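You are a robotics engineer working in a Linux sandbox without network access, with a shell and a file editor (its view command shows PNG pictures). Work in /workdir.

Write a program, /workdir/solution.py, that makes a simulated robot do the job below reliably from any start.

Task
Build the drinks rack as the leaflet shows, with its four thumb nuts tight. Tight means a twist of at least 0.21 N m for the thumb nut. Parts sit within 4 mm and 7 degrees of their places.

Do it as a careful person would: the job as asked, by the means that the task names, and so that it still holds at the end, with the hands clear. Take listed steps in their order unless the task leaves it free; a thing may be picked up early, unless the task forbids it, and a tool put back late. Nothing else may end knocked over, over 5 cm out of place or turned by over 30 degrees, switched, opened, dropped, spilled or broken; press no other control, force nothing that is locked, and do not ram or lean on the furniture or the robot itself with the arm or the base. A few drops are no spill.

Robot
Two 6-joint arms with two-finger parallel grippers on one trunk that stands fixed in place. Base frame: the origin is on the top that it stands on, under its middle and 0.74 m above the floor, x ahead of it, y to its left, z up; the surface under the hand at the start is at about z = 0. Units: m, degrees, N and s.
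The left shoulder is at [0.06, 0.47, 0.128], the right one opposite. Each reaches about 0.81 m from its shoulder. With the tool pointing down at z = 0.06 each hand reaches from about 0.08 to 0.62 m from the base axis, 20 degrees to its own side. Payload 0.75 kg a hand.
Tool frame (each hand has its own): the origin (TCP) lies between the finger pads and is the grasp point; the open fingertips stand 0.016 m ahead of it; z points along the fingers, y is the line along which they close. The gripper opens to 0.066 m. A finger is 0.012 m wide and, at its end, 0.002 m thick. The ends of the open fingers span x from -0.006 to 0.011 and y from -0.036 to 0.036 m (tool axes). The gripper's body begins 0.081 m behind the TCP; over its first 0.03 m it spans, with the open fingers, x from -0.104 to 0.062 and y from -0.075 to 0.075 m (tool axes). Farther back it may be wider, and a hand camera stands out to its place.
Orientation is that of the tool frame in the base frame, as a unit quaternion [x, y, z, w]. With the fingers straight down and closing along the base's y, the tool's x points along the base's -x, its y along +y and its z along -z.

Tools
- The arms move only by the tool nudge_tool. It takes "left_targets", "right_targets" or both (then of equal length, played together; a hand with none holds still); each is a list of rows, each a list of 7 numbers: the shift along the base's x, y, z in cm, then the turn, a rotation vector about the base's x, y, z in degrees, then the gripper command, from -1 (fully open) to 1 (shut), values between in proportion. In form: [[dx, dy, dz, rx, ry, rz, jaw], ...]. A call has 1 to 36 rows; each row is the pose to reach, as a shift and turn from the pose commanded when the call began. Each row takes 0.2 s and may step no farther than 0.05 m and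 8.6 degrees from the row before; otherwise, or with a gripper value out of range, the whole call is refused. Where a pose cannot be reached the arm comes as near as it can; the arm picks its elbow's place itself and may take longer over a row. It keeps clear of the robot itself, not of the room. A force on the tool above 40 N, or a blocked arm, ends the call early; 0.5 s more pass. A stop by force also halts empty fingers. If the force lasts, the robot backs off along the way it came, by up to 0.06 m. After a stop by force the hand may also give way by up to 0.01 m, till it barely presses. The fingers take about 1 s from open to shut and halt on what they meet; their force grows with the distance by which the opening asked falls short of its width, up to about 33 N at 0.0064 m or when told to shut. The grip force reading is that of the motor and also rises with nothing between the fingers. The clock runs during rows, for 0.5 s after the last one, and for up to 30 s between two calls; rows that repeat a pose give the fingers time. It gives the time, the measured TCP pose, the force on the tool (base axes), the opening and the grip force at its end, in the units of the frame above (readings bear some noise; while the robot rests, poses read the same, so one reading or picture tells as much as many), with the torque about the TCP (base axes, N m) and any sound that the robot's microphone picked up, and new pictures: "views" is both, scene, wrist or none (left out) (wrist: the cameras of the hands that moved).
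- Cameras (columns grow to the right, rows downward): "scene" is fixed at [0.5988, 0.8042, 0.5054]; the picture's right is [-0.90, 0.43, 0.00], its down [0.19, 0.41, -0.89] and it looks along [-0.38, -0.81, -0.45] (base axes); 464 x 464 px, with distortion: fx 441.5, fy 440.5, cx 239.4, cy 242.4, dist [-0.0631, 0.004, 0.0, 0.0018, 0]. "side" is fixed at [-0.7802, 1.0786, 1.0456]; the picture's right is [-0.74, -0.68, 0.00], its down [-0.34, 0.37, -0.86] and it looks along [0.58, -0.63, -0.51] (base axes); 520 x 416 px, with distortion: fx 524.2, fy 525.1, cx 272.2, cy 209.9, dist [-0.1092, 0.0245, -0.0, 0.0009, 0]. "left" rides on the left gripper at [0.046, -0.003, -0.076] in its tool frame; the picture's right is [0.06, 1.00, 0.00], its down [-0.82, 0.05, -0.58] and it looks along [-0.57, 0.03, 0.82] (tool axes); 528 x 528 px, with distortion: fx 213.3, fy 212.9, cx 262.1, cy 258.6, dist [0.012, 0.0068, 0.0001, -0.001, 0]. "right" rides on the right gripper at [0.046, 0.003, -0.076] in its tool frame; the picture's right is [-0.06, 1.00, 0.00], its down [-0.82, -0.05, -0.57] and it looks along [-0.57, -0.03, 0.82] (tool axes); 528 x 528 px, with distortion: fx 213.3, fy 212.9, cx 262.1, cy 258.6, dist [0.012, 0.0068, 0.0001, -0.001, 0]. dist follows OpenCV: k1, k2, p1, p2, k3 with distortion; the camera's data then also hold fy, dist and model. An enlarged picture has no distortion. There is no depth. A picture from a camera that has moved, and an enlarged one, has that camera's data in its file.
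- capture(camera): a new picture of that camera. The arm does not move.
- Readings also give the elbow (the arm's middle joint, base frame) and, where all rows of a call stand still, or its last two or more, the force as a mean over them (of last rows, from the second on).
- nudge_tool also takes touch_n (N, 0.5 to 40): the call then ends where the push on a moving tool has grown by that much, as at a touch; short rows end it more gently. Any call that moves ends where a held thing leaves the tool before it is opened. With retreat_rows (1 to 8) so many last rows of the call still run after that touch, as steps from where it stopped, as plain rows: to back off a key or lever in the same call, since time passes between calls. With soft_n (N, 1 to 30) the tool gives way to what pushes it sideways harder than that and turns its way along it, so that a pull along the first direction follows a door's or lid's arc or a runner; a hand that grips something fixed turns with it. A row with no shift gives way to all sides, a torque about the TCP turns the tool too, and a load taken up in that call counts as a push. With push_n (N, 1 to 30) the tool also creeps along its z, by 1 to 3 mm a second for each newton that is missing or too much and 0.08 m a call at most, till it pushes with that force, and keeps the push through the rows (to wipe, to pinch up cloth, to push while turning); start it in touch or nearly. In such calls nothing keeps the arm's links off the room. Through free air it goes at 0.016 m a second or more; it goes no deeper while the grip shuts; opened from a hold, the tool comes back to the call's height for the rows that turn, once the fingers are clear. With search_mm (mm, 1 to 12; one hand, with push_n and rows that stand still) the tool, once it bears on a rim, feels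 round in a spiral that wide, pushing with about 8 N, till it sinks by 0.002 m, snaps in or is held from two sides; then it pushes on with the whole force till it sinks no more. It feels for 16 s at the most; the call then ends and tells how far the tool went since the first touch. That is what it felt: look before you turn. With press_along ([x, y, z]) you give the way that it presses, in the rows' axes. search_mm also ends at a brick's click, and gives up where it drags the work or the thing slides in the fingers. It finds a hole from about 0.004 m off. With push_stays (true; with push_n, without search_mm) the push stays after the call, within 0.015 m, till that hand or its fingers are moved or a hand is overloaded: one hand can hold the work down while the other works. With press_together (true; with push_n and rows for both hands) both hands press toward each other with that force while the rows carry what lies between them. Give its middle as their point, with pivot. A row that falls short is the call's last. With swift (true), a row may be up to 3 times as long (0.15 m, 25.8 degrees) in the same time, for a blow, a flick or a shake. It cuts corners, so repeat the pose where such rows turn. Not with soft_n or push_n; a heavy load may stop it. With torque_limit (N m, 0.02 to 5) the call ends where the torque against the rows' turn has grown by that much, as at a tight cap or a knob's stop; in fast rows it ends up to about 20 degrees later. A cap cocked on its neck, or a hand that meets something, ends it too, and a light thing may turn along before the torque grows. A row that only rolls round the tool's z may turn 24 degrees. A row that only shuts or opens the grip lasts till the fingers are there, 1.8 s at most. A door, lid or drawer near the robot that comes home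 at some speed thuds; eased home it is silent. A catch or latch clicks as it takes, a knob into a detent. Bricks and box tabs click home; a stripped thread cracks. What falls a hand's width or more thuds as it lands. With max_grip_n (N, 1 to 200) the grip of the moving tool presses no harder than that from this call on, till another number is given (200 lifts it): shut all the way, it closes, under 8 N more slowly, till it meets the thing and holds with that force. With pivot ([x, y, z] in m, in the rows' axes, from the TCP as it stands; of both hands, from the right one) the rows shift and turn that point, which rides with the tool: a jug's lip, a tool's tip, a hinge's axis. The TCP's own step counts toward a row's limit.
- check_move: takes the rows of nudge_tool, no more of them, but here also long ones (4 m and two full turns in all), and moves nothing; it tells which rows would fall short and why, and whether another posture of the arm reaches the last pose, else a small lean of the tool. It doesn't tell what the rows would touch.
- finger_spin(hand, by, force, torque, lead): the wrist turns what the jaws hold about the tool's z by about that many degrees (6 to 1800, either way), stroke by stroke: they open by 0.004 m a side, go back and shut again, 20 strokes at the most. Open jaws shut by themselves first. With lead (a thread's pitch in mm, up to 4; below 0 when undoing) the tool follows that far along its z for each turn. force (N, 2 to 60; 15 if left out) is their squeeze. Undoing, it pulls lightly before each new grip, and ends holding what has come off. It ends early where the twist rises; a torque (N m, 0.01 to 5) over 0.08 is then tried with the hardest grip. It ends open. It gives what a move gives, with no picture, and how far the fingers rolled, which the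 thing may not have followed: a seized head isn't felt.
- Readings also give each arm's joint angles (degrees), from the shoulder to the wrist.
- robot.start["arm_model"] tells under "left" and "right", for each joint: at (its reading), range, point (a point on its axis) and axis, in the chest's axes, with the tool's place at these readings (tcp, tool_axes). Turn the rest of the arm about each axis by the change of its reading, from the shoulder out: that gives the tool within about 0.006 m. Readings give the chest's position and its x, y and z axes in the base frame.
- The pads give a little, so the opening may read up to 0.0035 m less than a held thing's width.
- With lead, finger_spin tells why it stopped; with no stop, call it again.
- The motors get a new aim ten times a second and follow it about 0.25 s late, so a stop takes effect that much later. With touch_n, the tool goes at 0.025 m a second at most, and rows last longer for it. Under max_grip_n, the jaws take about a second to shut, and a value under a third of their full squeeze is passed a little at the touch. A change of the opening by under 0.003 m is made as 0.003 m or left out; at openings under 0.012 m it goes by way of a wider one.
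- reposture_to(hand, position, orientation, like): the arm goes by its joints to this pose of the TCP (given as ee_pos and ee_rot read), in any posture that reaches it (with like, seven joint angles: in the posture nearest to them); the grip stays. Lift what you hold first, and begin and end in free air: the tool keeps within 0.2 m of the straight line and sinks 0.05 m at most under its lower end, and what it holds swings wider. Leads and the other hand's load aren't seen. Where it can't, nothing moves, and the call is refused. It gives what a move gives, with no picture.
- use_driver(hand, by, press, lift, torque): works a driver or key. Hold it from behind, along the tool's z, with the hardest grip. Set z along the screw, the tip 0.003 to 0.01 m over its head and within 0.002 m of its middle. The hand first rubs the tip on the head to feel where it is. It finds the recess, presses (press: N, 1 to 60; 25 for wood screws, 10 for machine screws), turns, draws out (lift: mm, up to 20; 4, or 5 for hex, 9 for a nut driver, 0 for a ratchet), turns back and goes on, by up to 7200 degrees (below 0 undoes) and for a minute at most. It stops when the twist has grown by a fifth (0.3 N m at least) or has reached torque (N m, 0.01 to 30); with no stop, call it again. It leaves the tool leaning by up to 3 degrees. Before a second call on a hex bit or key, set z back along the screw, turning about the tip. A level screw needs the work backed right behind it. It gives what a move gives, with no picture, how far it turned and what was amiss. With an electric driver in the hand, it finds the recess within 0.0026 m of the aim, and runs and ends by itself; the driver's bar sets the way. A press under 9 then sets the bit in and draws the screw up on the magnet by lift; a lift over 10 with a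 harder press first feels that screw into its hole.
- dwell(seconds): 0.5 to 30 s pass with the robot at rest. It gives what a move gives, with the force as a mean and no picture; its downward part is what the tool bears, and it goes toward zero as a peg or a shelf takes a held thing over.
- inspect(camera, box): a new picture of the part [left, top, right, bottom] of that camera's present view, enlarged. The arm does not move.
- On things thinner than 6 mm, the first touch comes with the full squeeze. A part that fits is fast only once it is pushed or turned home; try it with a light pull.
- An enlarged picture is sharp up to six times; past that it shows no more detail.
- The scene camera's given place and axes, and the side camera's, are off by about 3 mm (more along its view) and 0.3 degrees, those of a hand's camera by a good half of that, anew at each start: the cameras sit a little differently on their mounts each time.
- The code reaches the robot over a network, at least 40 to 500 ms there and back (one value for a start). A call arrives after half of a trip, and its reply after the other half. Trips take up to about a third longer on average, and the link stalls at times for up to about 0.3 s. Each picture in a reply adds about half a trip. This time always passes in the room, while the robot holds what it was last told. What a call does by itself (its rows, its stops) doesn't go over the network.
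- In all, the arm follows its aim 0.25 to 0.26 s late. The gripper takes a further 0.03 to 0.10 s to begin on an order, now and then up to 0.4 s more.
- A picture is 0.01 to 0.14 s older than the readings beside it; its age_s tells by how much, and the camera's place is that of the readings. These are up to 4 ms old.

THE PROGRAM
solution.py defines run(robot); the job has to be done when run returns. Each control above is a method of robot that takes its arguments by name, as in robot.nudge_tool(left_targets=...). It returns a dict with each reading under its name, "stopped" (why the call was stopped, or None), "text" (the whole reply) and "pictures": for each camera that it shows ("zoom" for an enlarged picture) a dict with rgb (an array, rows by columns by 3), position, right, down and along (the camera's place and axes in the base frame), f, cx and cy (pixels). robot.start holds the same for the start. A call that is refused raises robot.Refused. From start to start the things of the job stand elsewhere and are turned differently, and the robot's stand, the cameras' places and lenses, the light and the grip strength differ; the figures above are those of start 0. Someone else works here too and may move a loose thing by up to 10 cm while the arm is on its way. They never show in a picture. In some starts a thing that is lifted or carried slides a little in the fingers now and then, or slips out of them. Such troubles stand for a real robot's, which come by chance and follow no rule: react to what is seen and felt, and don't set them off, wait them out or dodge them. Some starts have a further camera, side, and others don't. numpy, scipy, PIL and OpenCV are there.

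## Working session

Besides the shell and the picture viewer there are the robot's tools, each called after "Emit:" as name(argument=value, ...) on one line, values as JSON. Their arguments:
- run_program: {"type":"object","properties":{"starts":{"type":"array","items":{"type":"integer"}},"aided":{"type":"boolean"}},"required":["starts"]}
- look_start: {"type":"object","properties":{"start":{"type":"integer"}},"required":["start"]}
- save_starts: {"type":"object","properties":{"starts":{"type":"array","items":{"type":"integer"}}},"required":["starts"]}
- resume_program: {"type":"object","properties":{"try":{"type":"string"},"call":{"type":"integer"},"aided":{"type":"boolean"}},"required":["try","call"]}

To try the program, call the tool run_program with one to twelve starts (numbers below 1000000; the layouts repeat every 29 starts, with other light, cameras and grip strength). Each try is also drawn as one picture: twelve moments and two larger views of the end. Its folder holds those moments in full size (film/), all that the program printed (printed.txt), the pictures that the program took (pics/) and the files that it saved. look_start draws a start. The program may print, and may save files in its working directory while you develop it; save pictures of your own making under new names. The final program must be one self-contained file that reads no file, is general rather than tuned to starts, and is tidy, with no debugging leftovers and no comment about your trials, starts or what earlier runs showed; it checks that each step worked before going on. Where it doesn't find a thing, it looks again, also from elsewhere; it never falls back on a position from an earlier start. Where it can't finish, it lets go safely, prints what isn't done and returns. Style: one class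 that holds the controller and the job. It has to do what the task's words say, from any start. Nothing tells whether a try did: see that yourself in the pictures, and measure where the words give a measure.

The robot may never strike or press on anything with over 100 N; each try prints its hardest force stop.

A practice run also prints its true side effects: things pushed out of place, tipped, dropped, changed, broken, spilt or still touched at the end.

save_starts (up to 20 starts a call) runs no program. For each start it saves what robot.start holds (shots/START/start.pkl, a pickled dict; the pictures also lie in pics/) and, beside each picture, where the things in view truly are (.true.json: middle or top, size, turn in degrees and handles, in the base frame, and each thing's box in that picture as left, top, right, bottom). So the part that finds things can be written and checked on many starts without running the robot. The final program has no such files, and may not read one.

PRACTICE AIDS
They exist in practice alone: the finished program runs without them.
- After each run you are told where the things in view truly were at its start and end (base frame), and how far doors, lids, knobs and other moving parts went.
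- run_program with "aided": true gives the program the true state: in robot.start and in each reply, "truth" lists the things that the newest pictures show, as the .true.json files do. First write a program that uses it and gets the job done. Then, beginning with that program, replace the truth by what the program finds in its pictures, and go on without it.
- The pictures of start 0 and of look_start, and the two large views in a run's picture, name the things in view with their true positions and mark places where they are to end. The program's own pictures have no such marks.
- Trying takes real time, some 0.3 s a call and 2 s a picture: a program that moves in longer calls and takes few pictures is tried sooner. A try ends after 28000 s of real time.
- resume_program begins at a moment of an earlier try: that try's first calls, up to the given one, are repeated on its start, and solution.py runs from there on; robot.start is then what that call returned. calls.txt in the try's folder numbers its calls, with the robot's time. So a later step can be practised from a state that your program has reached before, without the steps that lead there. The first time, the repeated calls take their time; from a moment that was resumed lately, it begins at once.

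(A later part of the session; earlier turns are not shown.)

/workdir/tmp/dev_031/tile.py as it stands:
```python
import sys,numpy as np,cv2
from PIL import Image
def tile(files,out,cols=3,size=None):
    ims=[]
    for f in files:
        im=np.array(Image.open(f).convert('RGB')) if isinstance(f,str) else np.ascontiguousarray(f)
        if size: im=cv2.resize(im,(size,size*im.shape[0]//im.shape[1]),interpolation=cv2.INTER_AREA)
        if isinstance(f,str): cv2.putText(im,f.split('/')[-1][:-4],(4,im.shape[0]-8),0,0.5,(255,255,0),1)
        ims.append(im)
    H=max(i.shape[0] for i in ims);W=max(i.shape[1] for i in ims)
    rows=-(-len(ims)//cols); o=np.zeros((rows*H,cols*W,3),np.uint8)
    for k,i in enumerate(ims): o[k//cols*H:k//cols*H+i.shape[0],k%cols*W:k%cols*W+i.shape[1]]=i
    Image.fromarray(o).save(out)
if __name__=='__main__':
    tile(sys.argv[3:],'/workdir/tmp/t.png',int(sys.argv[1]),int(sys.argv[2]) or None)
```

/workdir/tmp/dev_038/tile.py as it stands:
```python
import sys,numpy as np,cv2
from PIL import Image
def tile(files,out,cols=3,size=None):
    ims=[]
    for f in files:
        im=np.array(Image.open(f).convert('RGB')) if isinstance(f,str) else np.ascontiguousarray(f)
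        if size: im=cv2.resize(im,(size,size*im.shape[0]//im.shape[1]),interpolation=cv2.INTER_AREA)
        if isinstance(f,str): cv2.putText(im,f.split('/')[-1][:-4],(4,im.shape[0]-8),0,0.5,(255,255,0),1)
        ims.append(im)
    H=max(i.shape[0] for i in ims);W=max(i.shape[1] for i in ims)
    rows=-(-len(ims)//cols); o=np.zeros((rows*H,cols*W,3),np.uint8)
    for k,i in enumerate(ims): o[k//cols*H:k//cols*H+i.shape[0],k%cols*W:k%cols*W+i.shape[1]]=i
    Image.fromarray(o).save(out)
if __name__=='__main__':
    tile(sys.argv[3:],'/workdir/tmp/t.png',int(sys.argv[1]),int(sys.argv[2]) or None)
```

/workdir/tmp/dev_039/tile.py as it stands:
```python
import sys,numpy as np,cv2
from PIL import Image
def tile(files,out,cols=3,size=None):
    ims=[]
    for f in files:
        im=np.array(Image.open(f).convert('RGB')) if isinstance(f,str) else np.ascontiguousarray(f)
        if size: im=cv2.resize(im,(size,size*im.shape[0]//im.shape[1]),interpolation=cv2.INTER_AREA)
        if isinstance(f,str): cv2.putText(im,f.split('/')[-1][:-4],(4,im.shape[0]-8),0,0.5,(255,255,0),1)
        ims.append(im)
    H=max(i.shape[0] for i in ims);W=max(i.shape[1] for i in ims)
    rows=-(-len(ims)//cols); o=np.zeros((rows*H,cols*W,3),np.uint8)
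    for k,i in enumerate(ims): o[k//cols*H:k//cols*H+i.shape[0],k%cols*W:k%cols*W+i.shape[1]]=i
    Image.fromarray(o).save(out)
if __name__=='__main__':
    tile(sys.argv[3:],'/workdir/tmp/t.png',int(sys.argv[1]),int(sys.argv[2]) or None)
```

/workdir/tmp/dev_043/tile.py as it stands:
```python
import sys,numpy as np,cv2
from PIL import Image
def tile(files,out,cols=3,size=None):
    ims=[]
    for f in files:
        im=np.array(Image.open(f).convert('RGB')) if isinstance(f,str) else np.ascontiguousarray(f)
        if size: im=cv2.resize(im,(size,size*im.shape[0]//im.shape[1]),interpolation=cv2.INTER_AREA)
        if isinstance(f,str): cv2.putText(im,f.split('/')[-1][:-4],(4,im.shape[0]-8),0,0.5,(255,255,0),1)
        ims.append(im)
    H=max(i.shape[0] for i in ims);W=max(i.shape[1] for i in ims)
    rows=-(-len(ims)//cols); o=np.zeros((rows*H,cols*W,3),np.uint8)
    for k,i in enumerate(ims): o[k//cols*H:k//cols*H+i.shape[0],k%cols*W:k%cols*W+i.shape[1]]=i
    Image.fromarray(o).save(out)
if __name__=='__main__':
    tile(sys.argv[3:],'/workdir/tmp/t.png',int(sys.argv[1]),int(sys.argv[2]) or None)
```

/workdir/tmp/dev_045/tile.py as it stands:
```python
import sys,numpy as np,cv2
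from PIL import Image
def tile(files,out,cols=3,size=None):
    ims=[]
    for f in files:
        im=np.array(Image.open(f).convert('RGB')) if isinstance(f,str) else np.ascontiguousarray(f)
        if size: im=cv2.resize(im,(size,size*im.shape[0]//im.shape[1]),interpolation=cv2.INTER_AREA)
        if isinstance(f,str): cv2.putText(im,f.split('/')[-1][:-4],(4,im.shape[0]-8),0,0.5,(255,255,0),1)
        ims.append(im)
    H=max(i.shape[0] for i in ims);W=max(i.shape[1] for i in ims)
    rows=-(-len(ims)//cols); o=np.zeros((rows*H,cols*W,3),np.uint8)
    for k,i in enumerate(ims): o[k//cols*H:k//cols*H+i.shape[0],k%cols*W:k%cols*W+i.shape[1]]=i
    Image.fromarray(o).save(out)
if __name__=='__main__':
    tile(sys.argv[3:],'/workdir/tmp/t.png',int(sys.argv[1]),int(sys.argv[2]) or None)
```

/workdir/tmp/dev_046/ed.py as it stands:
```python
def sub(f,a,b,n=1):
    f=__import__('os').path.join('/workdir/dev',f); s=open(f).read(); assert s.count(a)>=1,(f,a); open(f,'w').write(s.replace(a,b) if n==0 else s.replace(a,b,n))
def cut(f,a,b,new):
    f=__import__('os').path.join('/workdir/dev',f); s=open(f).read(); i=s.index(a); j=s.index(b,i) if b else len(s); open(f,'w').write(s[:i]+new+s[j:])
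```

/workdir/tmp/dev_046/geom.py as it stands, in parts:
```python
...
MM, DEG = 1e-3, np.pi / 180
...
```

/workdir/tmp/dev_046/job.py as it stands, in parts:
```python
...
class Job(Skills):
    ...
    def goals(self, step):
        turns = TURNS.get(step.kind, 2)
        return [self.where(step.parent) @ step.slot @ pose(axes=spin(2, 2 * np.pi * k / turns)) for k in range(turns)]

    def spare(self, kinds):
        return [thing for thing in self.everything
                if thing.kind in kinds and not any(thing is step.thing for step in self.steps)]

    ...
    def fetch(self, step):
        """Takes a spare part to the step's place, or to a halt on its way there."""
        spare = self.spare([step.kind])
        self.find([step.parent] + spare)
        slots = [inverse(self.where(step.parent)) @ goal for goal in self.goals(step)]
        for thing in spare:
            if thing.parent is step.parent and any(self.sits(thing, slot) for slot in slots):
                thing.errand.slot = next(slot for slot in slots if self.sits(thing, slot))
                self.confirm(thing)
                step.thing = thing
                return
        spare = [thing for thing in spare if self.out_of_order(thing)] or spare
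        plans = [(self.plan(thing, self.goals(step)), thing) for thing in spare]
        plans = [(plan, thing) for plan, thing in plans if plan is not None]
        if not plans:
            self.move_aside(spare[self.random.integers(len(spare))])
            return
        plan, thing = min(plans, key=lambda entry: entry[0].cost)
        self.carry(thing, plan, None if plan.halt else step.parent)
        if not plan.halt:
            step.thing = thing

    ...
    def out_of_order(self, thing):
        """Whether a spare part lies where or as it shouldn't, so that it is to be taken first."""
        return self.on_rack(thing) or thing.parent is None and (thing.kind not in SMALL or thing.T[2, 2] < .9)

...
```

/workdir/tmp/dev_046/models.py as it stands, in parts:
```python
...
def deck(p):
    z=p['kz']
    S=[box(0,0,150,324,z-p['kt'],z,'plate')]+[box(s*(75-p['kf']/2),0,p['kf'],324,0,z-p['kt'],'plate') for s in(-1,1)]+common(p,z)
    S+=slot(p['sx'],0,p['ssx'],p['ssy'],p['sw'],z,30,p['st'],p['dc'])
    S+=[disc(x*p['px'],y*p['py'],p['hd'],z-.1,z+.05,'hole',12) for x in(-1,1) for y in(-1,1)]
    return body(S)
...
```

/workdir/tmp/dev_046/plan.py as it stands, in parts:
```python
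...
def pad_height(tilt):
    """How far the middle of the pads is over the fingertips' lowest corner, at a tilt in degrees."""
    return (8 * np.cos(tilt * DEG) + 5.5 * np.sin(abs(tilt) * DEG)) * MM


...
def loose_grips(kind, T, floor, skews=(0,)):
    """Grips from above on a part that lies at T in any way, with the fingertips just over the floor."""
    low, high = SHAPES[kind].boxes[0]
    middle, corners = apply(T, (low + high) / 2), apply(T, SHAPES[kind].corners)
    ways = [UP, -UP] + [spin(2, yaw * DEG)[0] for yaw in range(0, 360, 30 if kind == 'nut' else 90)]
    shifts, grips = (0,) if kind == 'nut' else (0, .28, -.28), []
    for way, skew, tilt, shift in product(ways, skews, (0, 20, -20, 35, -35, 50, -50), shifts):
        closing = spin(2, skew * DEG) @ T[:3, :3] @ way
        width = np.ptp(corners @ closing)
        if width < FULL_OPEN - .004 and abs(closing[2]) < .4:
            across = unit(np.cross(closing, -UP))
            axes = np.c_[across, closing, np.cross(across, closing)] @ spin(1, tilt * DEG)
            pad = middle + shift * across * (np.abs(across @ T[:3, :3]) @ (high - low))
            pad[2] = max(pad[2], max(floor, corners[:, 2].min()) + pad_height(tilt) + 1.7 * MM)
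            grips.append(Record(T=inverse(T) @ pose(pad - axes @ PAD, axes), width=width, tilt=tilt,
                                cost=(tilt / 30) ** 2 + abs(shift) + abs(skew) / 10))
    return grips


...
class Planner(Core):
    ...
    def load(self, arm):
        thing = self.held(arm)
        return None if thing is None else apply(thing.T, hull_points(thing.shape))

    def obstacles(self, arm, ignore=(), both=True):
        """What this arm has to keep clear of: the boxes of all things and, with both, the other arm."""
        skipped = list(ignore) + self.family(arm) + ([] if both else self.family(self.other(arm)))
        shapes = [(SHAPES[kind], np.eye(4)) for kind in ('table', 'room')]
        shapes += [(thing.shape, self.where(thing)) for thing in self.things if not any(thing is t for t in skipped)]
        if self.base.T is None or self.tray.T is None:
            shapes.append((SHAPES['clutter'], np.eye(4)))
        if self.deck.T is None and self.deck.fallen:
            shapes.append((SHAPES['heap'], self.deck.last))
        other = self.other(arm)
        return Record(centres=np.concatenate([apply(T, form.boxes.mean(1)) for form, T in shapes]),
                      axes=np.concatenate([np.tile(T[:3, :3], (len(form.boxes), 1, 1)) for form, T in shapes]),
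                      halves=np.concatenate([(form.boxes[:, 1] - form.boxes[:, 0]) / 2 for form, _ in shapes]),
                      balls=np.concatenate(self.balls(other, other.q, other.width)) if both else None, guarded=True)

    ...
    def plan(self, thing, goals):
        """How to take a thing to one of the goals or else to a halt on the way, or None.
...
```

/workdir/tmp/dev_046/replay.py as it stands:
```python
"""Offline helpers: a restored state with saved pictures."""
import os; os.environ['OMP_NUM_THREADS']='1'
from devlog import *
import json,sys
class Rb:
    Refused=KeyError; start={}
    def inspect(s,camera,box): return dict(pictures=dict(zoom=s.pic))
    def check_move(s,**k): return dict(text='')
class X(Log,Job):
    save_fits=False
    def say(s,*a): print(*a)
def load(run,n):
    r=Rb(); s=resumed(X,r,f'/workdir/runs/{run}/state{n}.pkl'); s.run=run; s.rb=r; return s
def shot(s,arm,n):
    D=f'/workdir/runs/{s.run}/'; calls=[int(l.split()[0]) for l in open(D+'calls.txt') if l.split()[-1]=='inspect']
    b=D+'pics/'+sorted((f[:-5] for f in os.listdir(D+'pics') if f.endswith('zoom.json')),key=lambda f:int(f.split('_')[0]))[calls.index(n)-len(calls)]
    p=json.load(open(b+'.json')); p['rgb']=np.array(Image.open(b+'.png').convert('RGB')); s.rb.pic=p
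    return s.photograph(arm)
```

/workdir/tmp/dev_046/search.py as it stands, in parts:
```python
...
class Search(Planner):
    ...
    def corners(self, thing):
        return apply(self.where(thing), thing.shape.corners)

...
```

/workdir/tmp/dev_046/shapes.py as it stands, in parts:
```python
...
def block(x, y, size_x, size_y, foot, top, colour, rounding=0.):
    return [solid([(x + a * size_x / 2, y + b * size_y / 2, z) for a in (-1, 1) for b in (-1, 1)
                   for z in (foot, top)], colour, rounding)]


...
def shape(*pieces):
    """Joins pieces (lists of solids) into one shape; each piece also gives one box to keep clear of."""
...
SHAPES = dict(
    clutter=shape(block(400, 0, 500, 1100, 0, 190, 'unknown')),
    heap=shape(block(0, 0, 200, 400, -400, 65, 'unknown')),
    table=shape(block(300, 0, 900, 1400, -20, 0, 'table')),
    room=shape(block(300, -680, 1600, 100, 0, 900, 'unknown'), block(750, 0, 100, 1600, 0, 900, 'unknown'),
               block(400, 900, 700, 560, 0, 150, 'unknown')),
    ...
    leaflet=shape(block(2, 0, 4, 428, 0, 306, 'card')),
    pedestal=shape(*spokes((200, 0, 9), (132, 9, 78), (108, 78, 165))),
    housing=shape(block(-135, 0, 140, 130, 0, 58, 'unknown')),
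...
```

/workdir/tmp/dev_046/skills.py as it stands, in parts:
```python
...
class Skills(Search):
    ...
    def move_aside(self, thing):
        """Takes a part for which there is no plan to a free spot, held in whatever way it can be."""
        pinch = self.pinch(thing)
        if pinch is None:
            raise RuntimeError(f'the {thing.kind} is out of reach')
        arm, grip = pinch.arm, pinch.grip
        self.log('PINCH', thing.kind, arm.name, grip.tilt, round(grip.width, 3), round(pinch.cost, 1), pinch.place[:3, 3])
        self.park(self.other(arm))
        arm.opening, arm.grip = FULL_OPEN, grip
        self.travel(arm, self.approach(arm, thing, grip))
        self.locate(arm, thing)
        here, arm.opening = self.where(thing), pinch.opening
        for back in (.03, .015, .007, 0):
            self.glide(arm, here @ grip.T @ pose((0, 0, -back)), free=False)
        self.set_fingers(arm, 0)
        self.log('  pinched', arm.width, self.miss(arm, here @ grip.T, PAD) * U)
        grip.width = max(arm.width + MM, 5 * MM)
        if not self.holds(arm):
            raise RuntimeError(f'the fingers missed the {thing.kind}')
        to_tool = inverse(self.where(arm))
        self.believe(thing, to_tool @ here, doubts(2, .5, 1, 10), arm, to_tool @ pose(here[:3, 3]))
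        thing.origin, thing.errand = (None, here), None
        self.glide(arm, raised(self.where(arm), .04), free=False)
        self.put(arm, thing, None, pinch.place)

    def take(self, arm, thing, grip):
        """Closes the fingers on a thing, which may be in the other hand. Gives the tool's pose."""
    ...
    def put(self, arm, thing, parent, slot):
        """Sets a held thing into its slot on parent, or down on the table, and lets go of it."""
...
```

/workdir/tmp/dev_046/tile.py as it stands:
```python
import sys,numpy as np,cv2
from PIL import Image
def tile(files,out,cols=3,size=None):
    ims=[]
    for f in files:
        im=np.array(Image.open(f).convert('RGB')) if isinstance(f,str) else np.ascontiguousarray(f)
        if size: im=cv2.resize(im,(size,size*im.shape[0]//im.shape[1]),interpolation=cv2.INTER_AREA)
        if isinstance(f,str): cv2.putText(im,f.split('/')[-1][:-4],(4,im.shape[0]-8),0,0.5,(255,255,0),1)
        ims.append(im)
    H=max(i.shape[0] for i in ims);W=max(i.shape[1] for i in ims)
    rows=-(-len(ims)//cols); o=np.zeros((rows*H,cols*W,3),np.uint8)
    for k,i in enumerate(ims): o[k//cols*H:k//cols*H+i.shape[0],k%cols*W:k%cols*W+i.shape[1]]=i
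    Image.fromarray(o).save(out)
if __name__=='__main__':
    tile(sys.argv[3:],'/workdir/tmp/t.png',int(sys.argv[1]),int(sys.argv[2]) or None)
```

View /workdir/tmp/t.png

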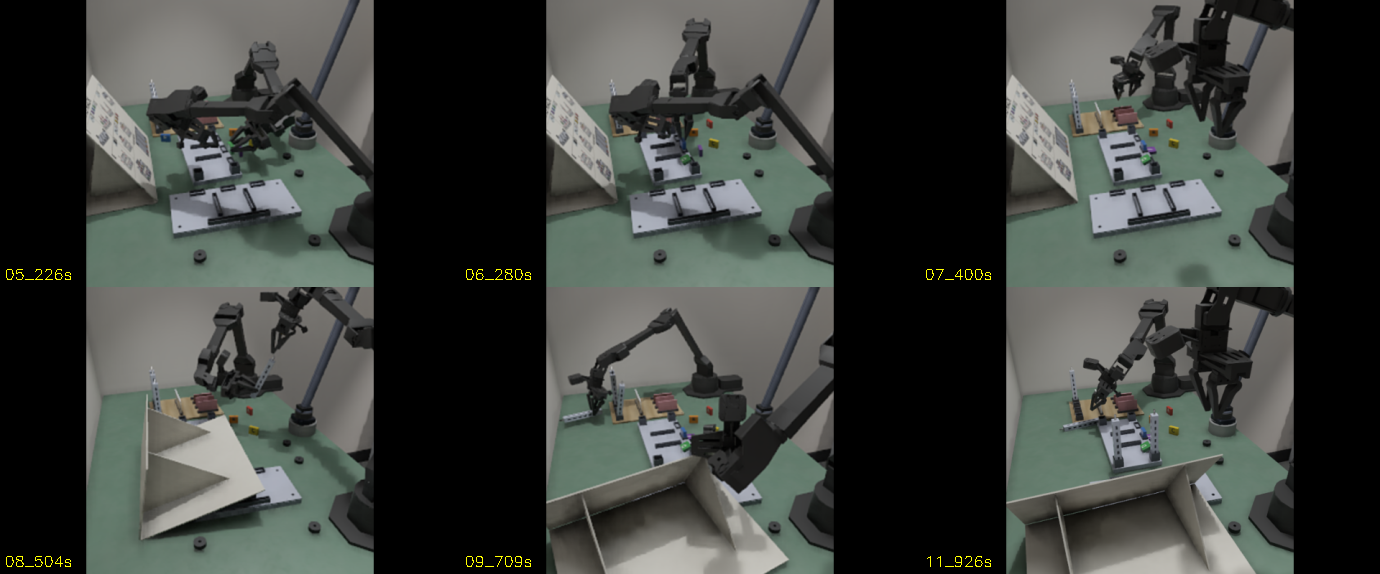

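```bash
cd /workdir; python3 dev/tile.py 5 300 runs/046_start4/fit05[0-9].jpg runs/046_start4/fit08[3-9].jpg runs/046_start4/fit09[0-2].jpg; grep -E " #(13[4-9]|1[4-6][0-9]) " runs/046_start4/out.txt | grep -v -E "REJECT|TRUTH" | cut -c1-160
```

```text
 255.8 #137   pic51 right blue score 0.99 n 143 surprise 2.2 [ 1.78 -1.19 -1.84  1.    0.48 -0.16] 
 258.1 #139   pic52 right blue score 0.99 n 145 surprise 0.6 [ 0.06 -0.2   0.03 -0.12  0.04  0.14] 
 261.2 #142   lined up [-0.57  0.36  0.53  0.09 -0.01  0.05]
 263.9 #144   gripped 0.0108 33.3 [-0.6   0.75  0.45  0.15 -0.15  0.15]
 266.2 #147   pic53 right blue score 0.89 n 184 surprise 0.3 [-0.03  0.89 -0.25  0.55 -0.05 -0.05] 
 266.2 #147   in hand [-1.38 -0.05 -0.13  0.03  0.64 -0.01]
 279.5 #151   pic54 right base score 0.78 n 859 surprise 1.8 [-0.88  0.21 -0.89  0.05 -0.08 -0.06] 
 279.5 #152   pic55 left base score 0.81 n 1224 surprise 0.7 [ 0.43 -0.08 -0.38  0.02  0.07  0.07] 
 279.5 #152   pic55 left blue score 0.81 n 85 surprise 3.2 [  2.97 -10.1    3.64  -2.04   0.06   1.93] 
 279.5 #152   in hand [ 4.84 -0.   16.6  -0.12  3.42  0.02]
 279.5 #153   pic56 right blue score 0.97 n 149 surprise 1.7 [-0.01  0.11  0.29  0.62 -0.02 -0.06] 
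 279.5 #153   in hand 2 [ 4.6  -0.01 16.71 -0.12  3.99 -0.01]
 282.3 #155   pic57 right base score 0.82 n 964 surprise 0.9 [-0.04 -0.02 -0.32  0.02  0.02  0.04] 
 282.3 #156   pic58 left base score 0.87 n 1212 surprise 0.5 [ 0.04 -0.04 -0.18 -0.01 -0.    0.04] 
 282.3 #156   pic58 left blue score 0.81 n 85 surprise 1.1 [ 0.09 -0.06  0.59  0.28 -0.02 -0.48] 
 282.3 #156   in hand [ 5.02  0.06 16.67 -0.2   3.45 -0.  ]
 282.3 #157   pic59 right blue score 0.89 n 150 surprise 1.6 [-0.04  0.37  0.07  0.33 -0.02 -0.16] 
 282.3 #157   in hand 2 [ 4.72  0.02 16.52 -0.13  3.75 -0.09]
 285.8 #160   lined up [ 0.02  0.26 -0.93  0.13  0.13 -0.12]
 287.0 #161   entered [-0.55  0.65  0.98  0.12  0.12 -0.16] [-0.4, 0.5, 1.6]
 288.5 #162   seated [-0.57  0.82  0.15  0.02 -0.17  0.2 ] [-0.5, 1.1, 7.1]
 288.5 #163   pic60 right base score 0.79 n 937 surprise 0.6 [-0.1  -0.19 -0.09  0.   -0.    0.06] 
 288.5 #164   pic61 left base score 0.87 n 1174 surprise 0.3 [-0.02  0.   -0.1   0.    0.    0.01] 
 288.5 #164   pic61 left blue score 0.80 n 55 surprise 0.3 [ 0.13 -0.3   0.23  0.28 -0.05 -0.29] 
 288.5 #164   pic61 left blue score 0.80 n 54 surprise 1.7 [-0.2   6.61 -0.36  0.34 -0.04 -0.35] 
 288.5 #164   pic61 left blue score 0.80 n 54 surprise 3.5 [-0.54 13.55 -0.95  0.37 -0.04 -0.38] 
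 288.5 #164   pic61 left blue score 0.78 n 18 surprise 0.3 [ 0.15 -0.17  0.15 -0.99  0.04  1.07] 
 288.5 #164   in hand [ 5.03  0.03 16.78 -0.12  3.34 -0.07]
 288.5 #165   pic62 right blue score 0.85 n 130 surprise 1.1 [0.02 0.25 0.18 0.16 0.01 0.11] 
 288.5 #165   in hand 2 [ 4.79  0.02 16.73 -0.19  3.49  0.  ]
 288.5 #165   short [-0.02  0.31 -0.04  0.18 -0.13  0.18]
 294.4 #169   pic63 left base score 0.84 n 980 surprise 0.5 [-0.06  0.02 -0.12 -0.01 -0.    0.02] 
 294.4 #169   pic63 left blue score 0.72 n 95 surprise 0.3 [-0.17 -0.12  0.02  0.14 -0.02 -0.29] 
 294.4 #169   placed [ 0.12 -0.11 -0.11 -0.31 -0.09  0.  ]
 294.4 #169 STEP DONE 1 blue 1
 294.4 #169 SAVED 169
 294.4 #169 PLAN purple right right tilt 0 0.012 0.0 False [237.52   5.64   0.03] [ 290.85 -100.52   17.96]
```

View /workdir/tmp/t.png

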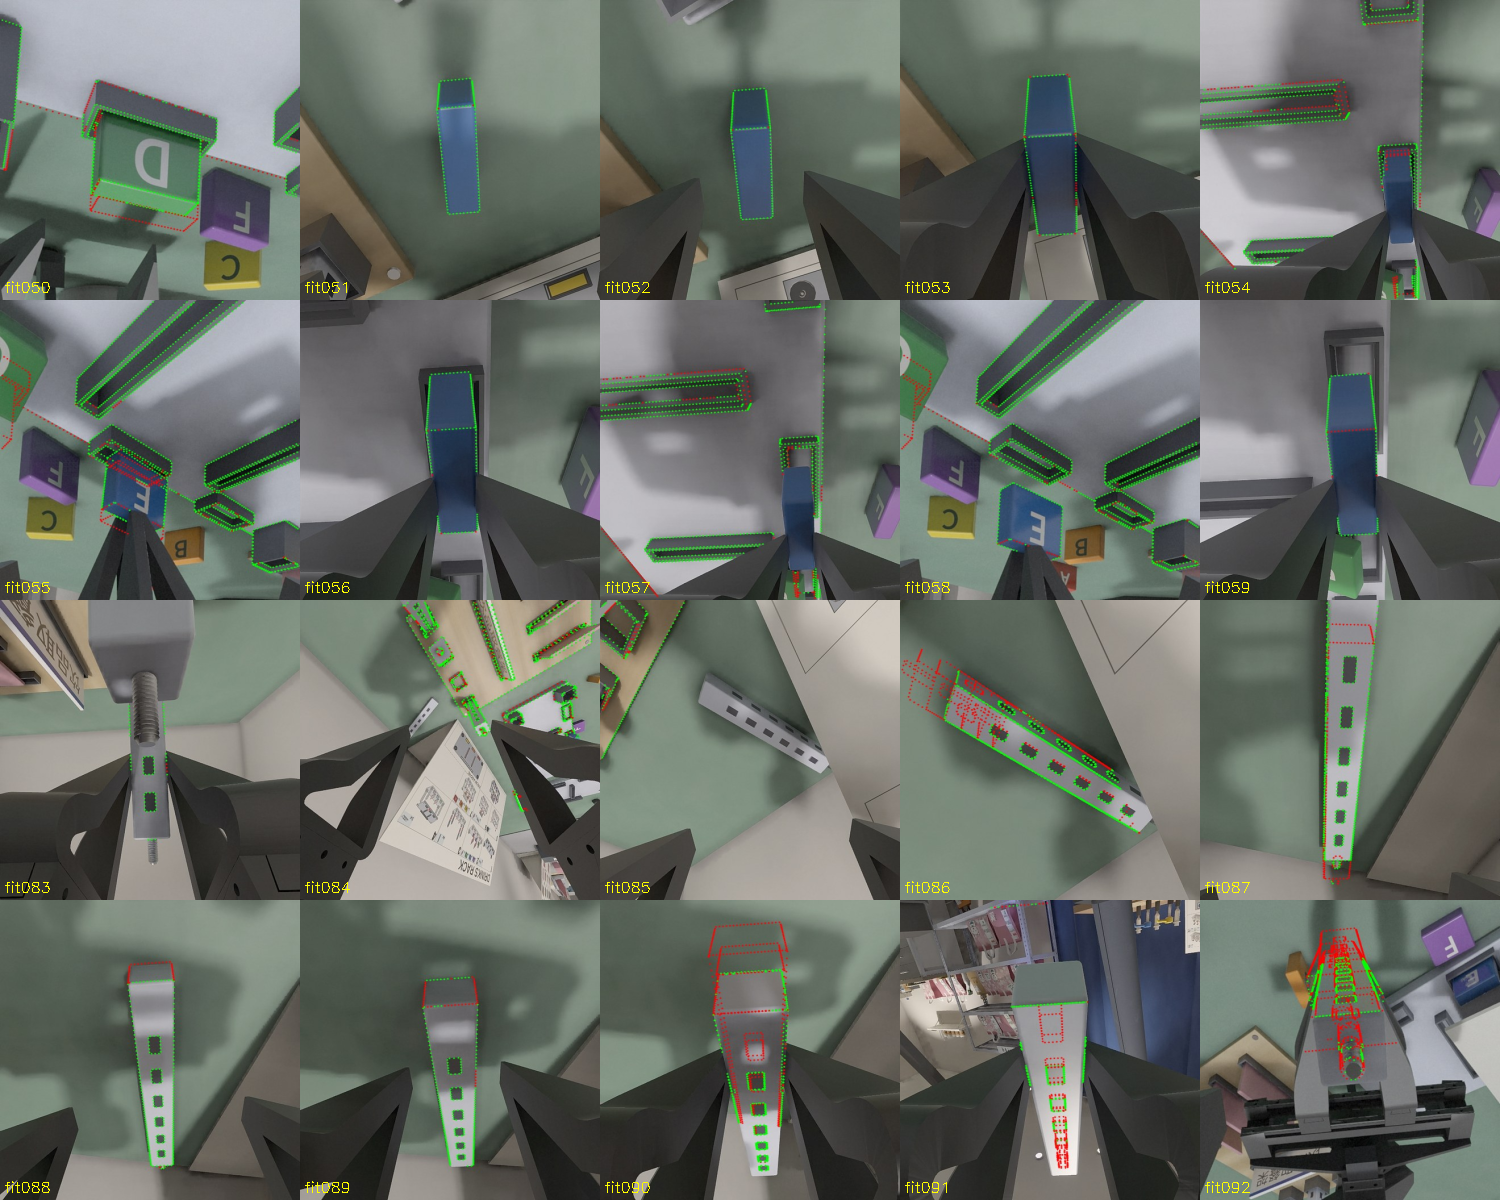

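```bash
cd /workdir; python3 - <<'E'
import sys; sys.path.insert(0,'dev')
from ed import *
sub('shapes.py',"    pedestal=shape(","    easel=shape(block(70, 0, 140, 428, 0, 306, 'unknown')),\n    pedestal=shape(")
sub('plan.py',"        if self.deck.T is None and self.deck.fallen:\n","        if self.leaflet.T is not None:\n            shapes.append((SHAPES['easel'], self.leaflet.T))\n        if self.deck.T is None and self.deck.fallen:\n")
sub('plan.py',"            pad[2] = max(pad[2], max(floor, corners[:, 2].min()) + pad_height(tilt) + 1.7 * MM)\n",
"            room = pad_height(tilt) + abs(closing[2]) * (width / 2 + .008) + 1.7 * MM\n            pad[2] = max(pad[2], floor + room, corners[:, 2].min() + pad_height(tilt) + 1.7 * MM)\n")
cut('job.py',"        spare = [thing for thing in spare if self.out_of_order(thing)] or spare\n","        plan, thing = min(plans","""        for group in filter(None, ([thing for thing in spare if self.out_of_order(thing)], spare)):
            plans = [(plan, thing) for thing in group if (plan := self.plan(thing, self.goals(step))) is not None]
            if plans:
                break
            if self.move_aside(group[self.random.integers(len(group))]):
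                return
        else:
            raise RuntimeError(f'the {step.kind} is out of reach')
""")
sub('skills.py','''held in whatever way it can be."""
        pinch = self.pinch(thing)
        if pinch is None:
            raise RuntimeError(f'the {thing.kind} is out of reach')
''','''held in whatever way it can be, if any."""
        pinch = self.pinch(thing)
        if pinch is None:
            return False
''')
sub('skills.py',"        self.put(arm, thing, None, pinch.place)\n","        self.put(arm, thing, None, pinch.place)\n        return True\n")
E
cat > /tmp/t7.py <<'E'
import sys; sys.path.insert(0,'/workdir/dev')
from replay import *
import time
for run,n,kind in (('046_start4',193,'purple'),('046_start8',95,'green'),('046_start4',491,'post'),('046_start1',321,'divider'),('046_start4',225,'divider'),('046_start8',283,'divider')):
    s=load(run,n); st=next(x for x in s.steps if x.kind==kind and not x.done)
    for th in s.spare([kind]):
        if th.T is not None and s.out_of_order(th):
            t=time.time(); p=s.plan(th,s.goals(st)); q=None if p else s.pinch(th)
            print(run,kind,'plan',p and (p.take.arm.name,p.take.grip.tilt,round(p.cost,1),p.halt),'pinch',q and (q.arm.name,q.grip.tilt,q.grip.width),round(time.time()-t,1))
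E
python3 /tmp/t7.py
```

```text
046_start4 purple plan ('left', 0, np.float64(14.5), True) pinch None 1.3
046_start8 green plan ('left', 0, np.float64(15.0), True) pinch None 1.4
046_start4 post plan ('right', 0, np.float64(17.9), False) pinch None 0.9
046_start1 divider plan None pinch None 0.2
046_start4 divider plan None pinch None 0.5
046_start8 divider plan None pinch None 0.2
```

```bash
cd /workdir; grep -n "easel" dev/*.py | cut -c1-140; python3 dev/build.py debug && python3 -m py_compile solution.py && tail -8 solution.py; cat dev/brief.sh; df -h /workdir | tail -1
```

```text
dev/plan.py:151:            shapes.append((SHAPES['easel'], self.leaflet.T))
dev/shapes.py:87:    easel=shape(block(70, 0, 140, 428, 0, 306, 'unknown')),
Log.peek=_peek

class X(Log,RackBuilder): pass
cv2.setNumThreads(1)
def run(robot):
    s=X(Spy(robot))
    try: s.build()
    except Exception: s.say(traceback.format_exc()); s.save()
#!/bin/bash
grep -E "PLAN|GONE|placed|REPLY|Error|TROUBLE|SCREW|in hand False" $1/out.txt | grep -v "None \['[a-z]* joints allow[^']*'\]$" | cut -c1-${2:-170}
/dev/vda        252G  9.0G   73G  12% /
```

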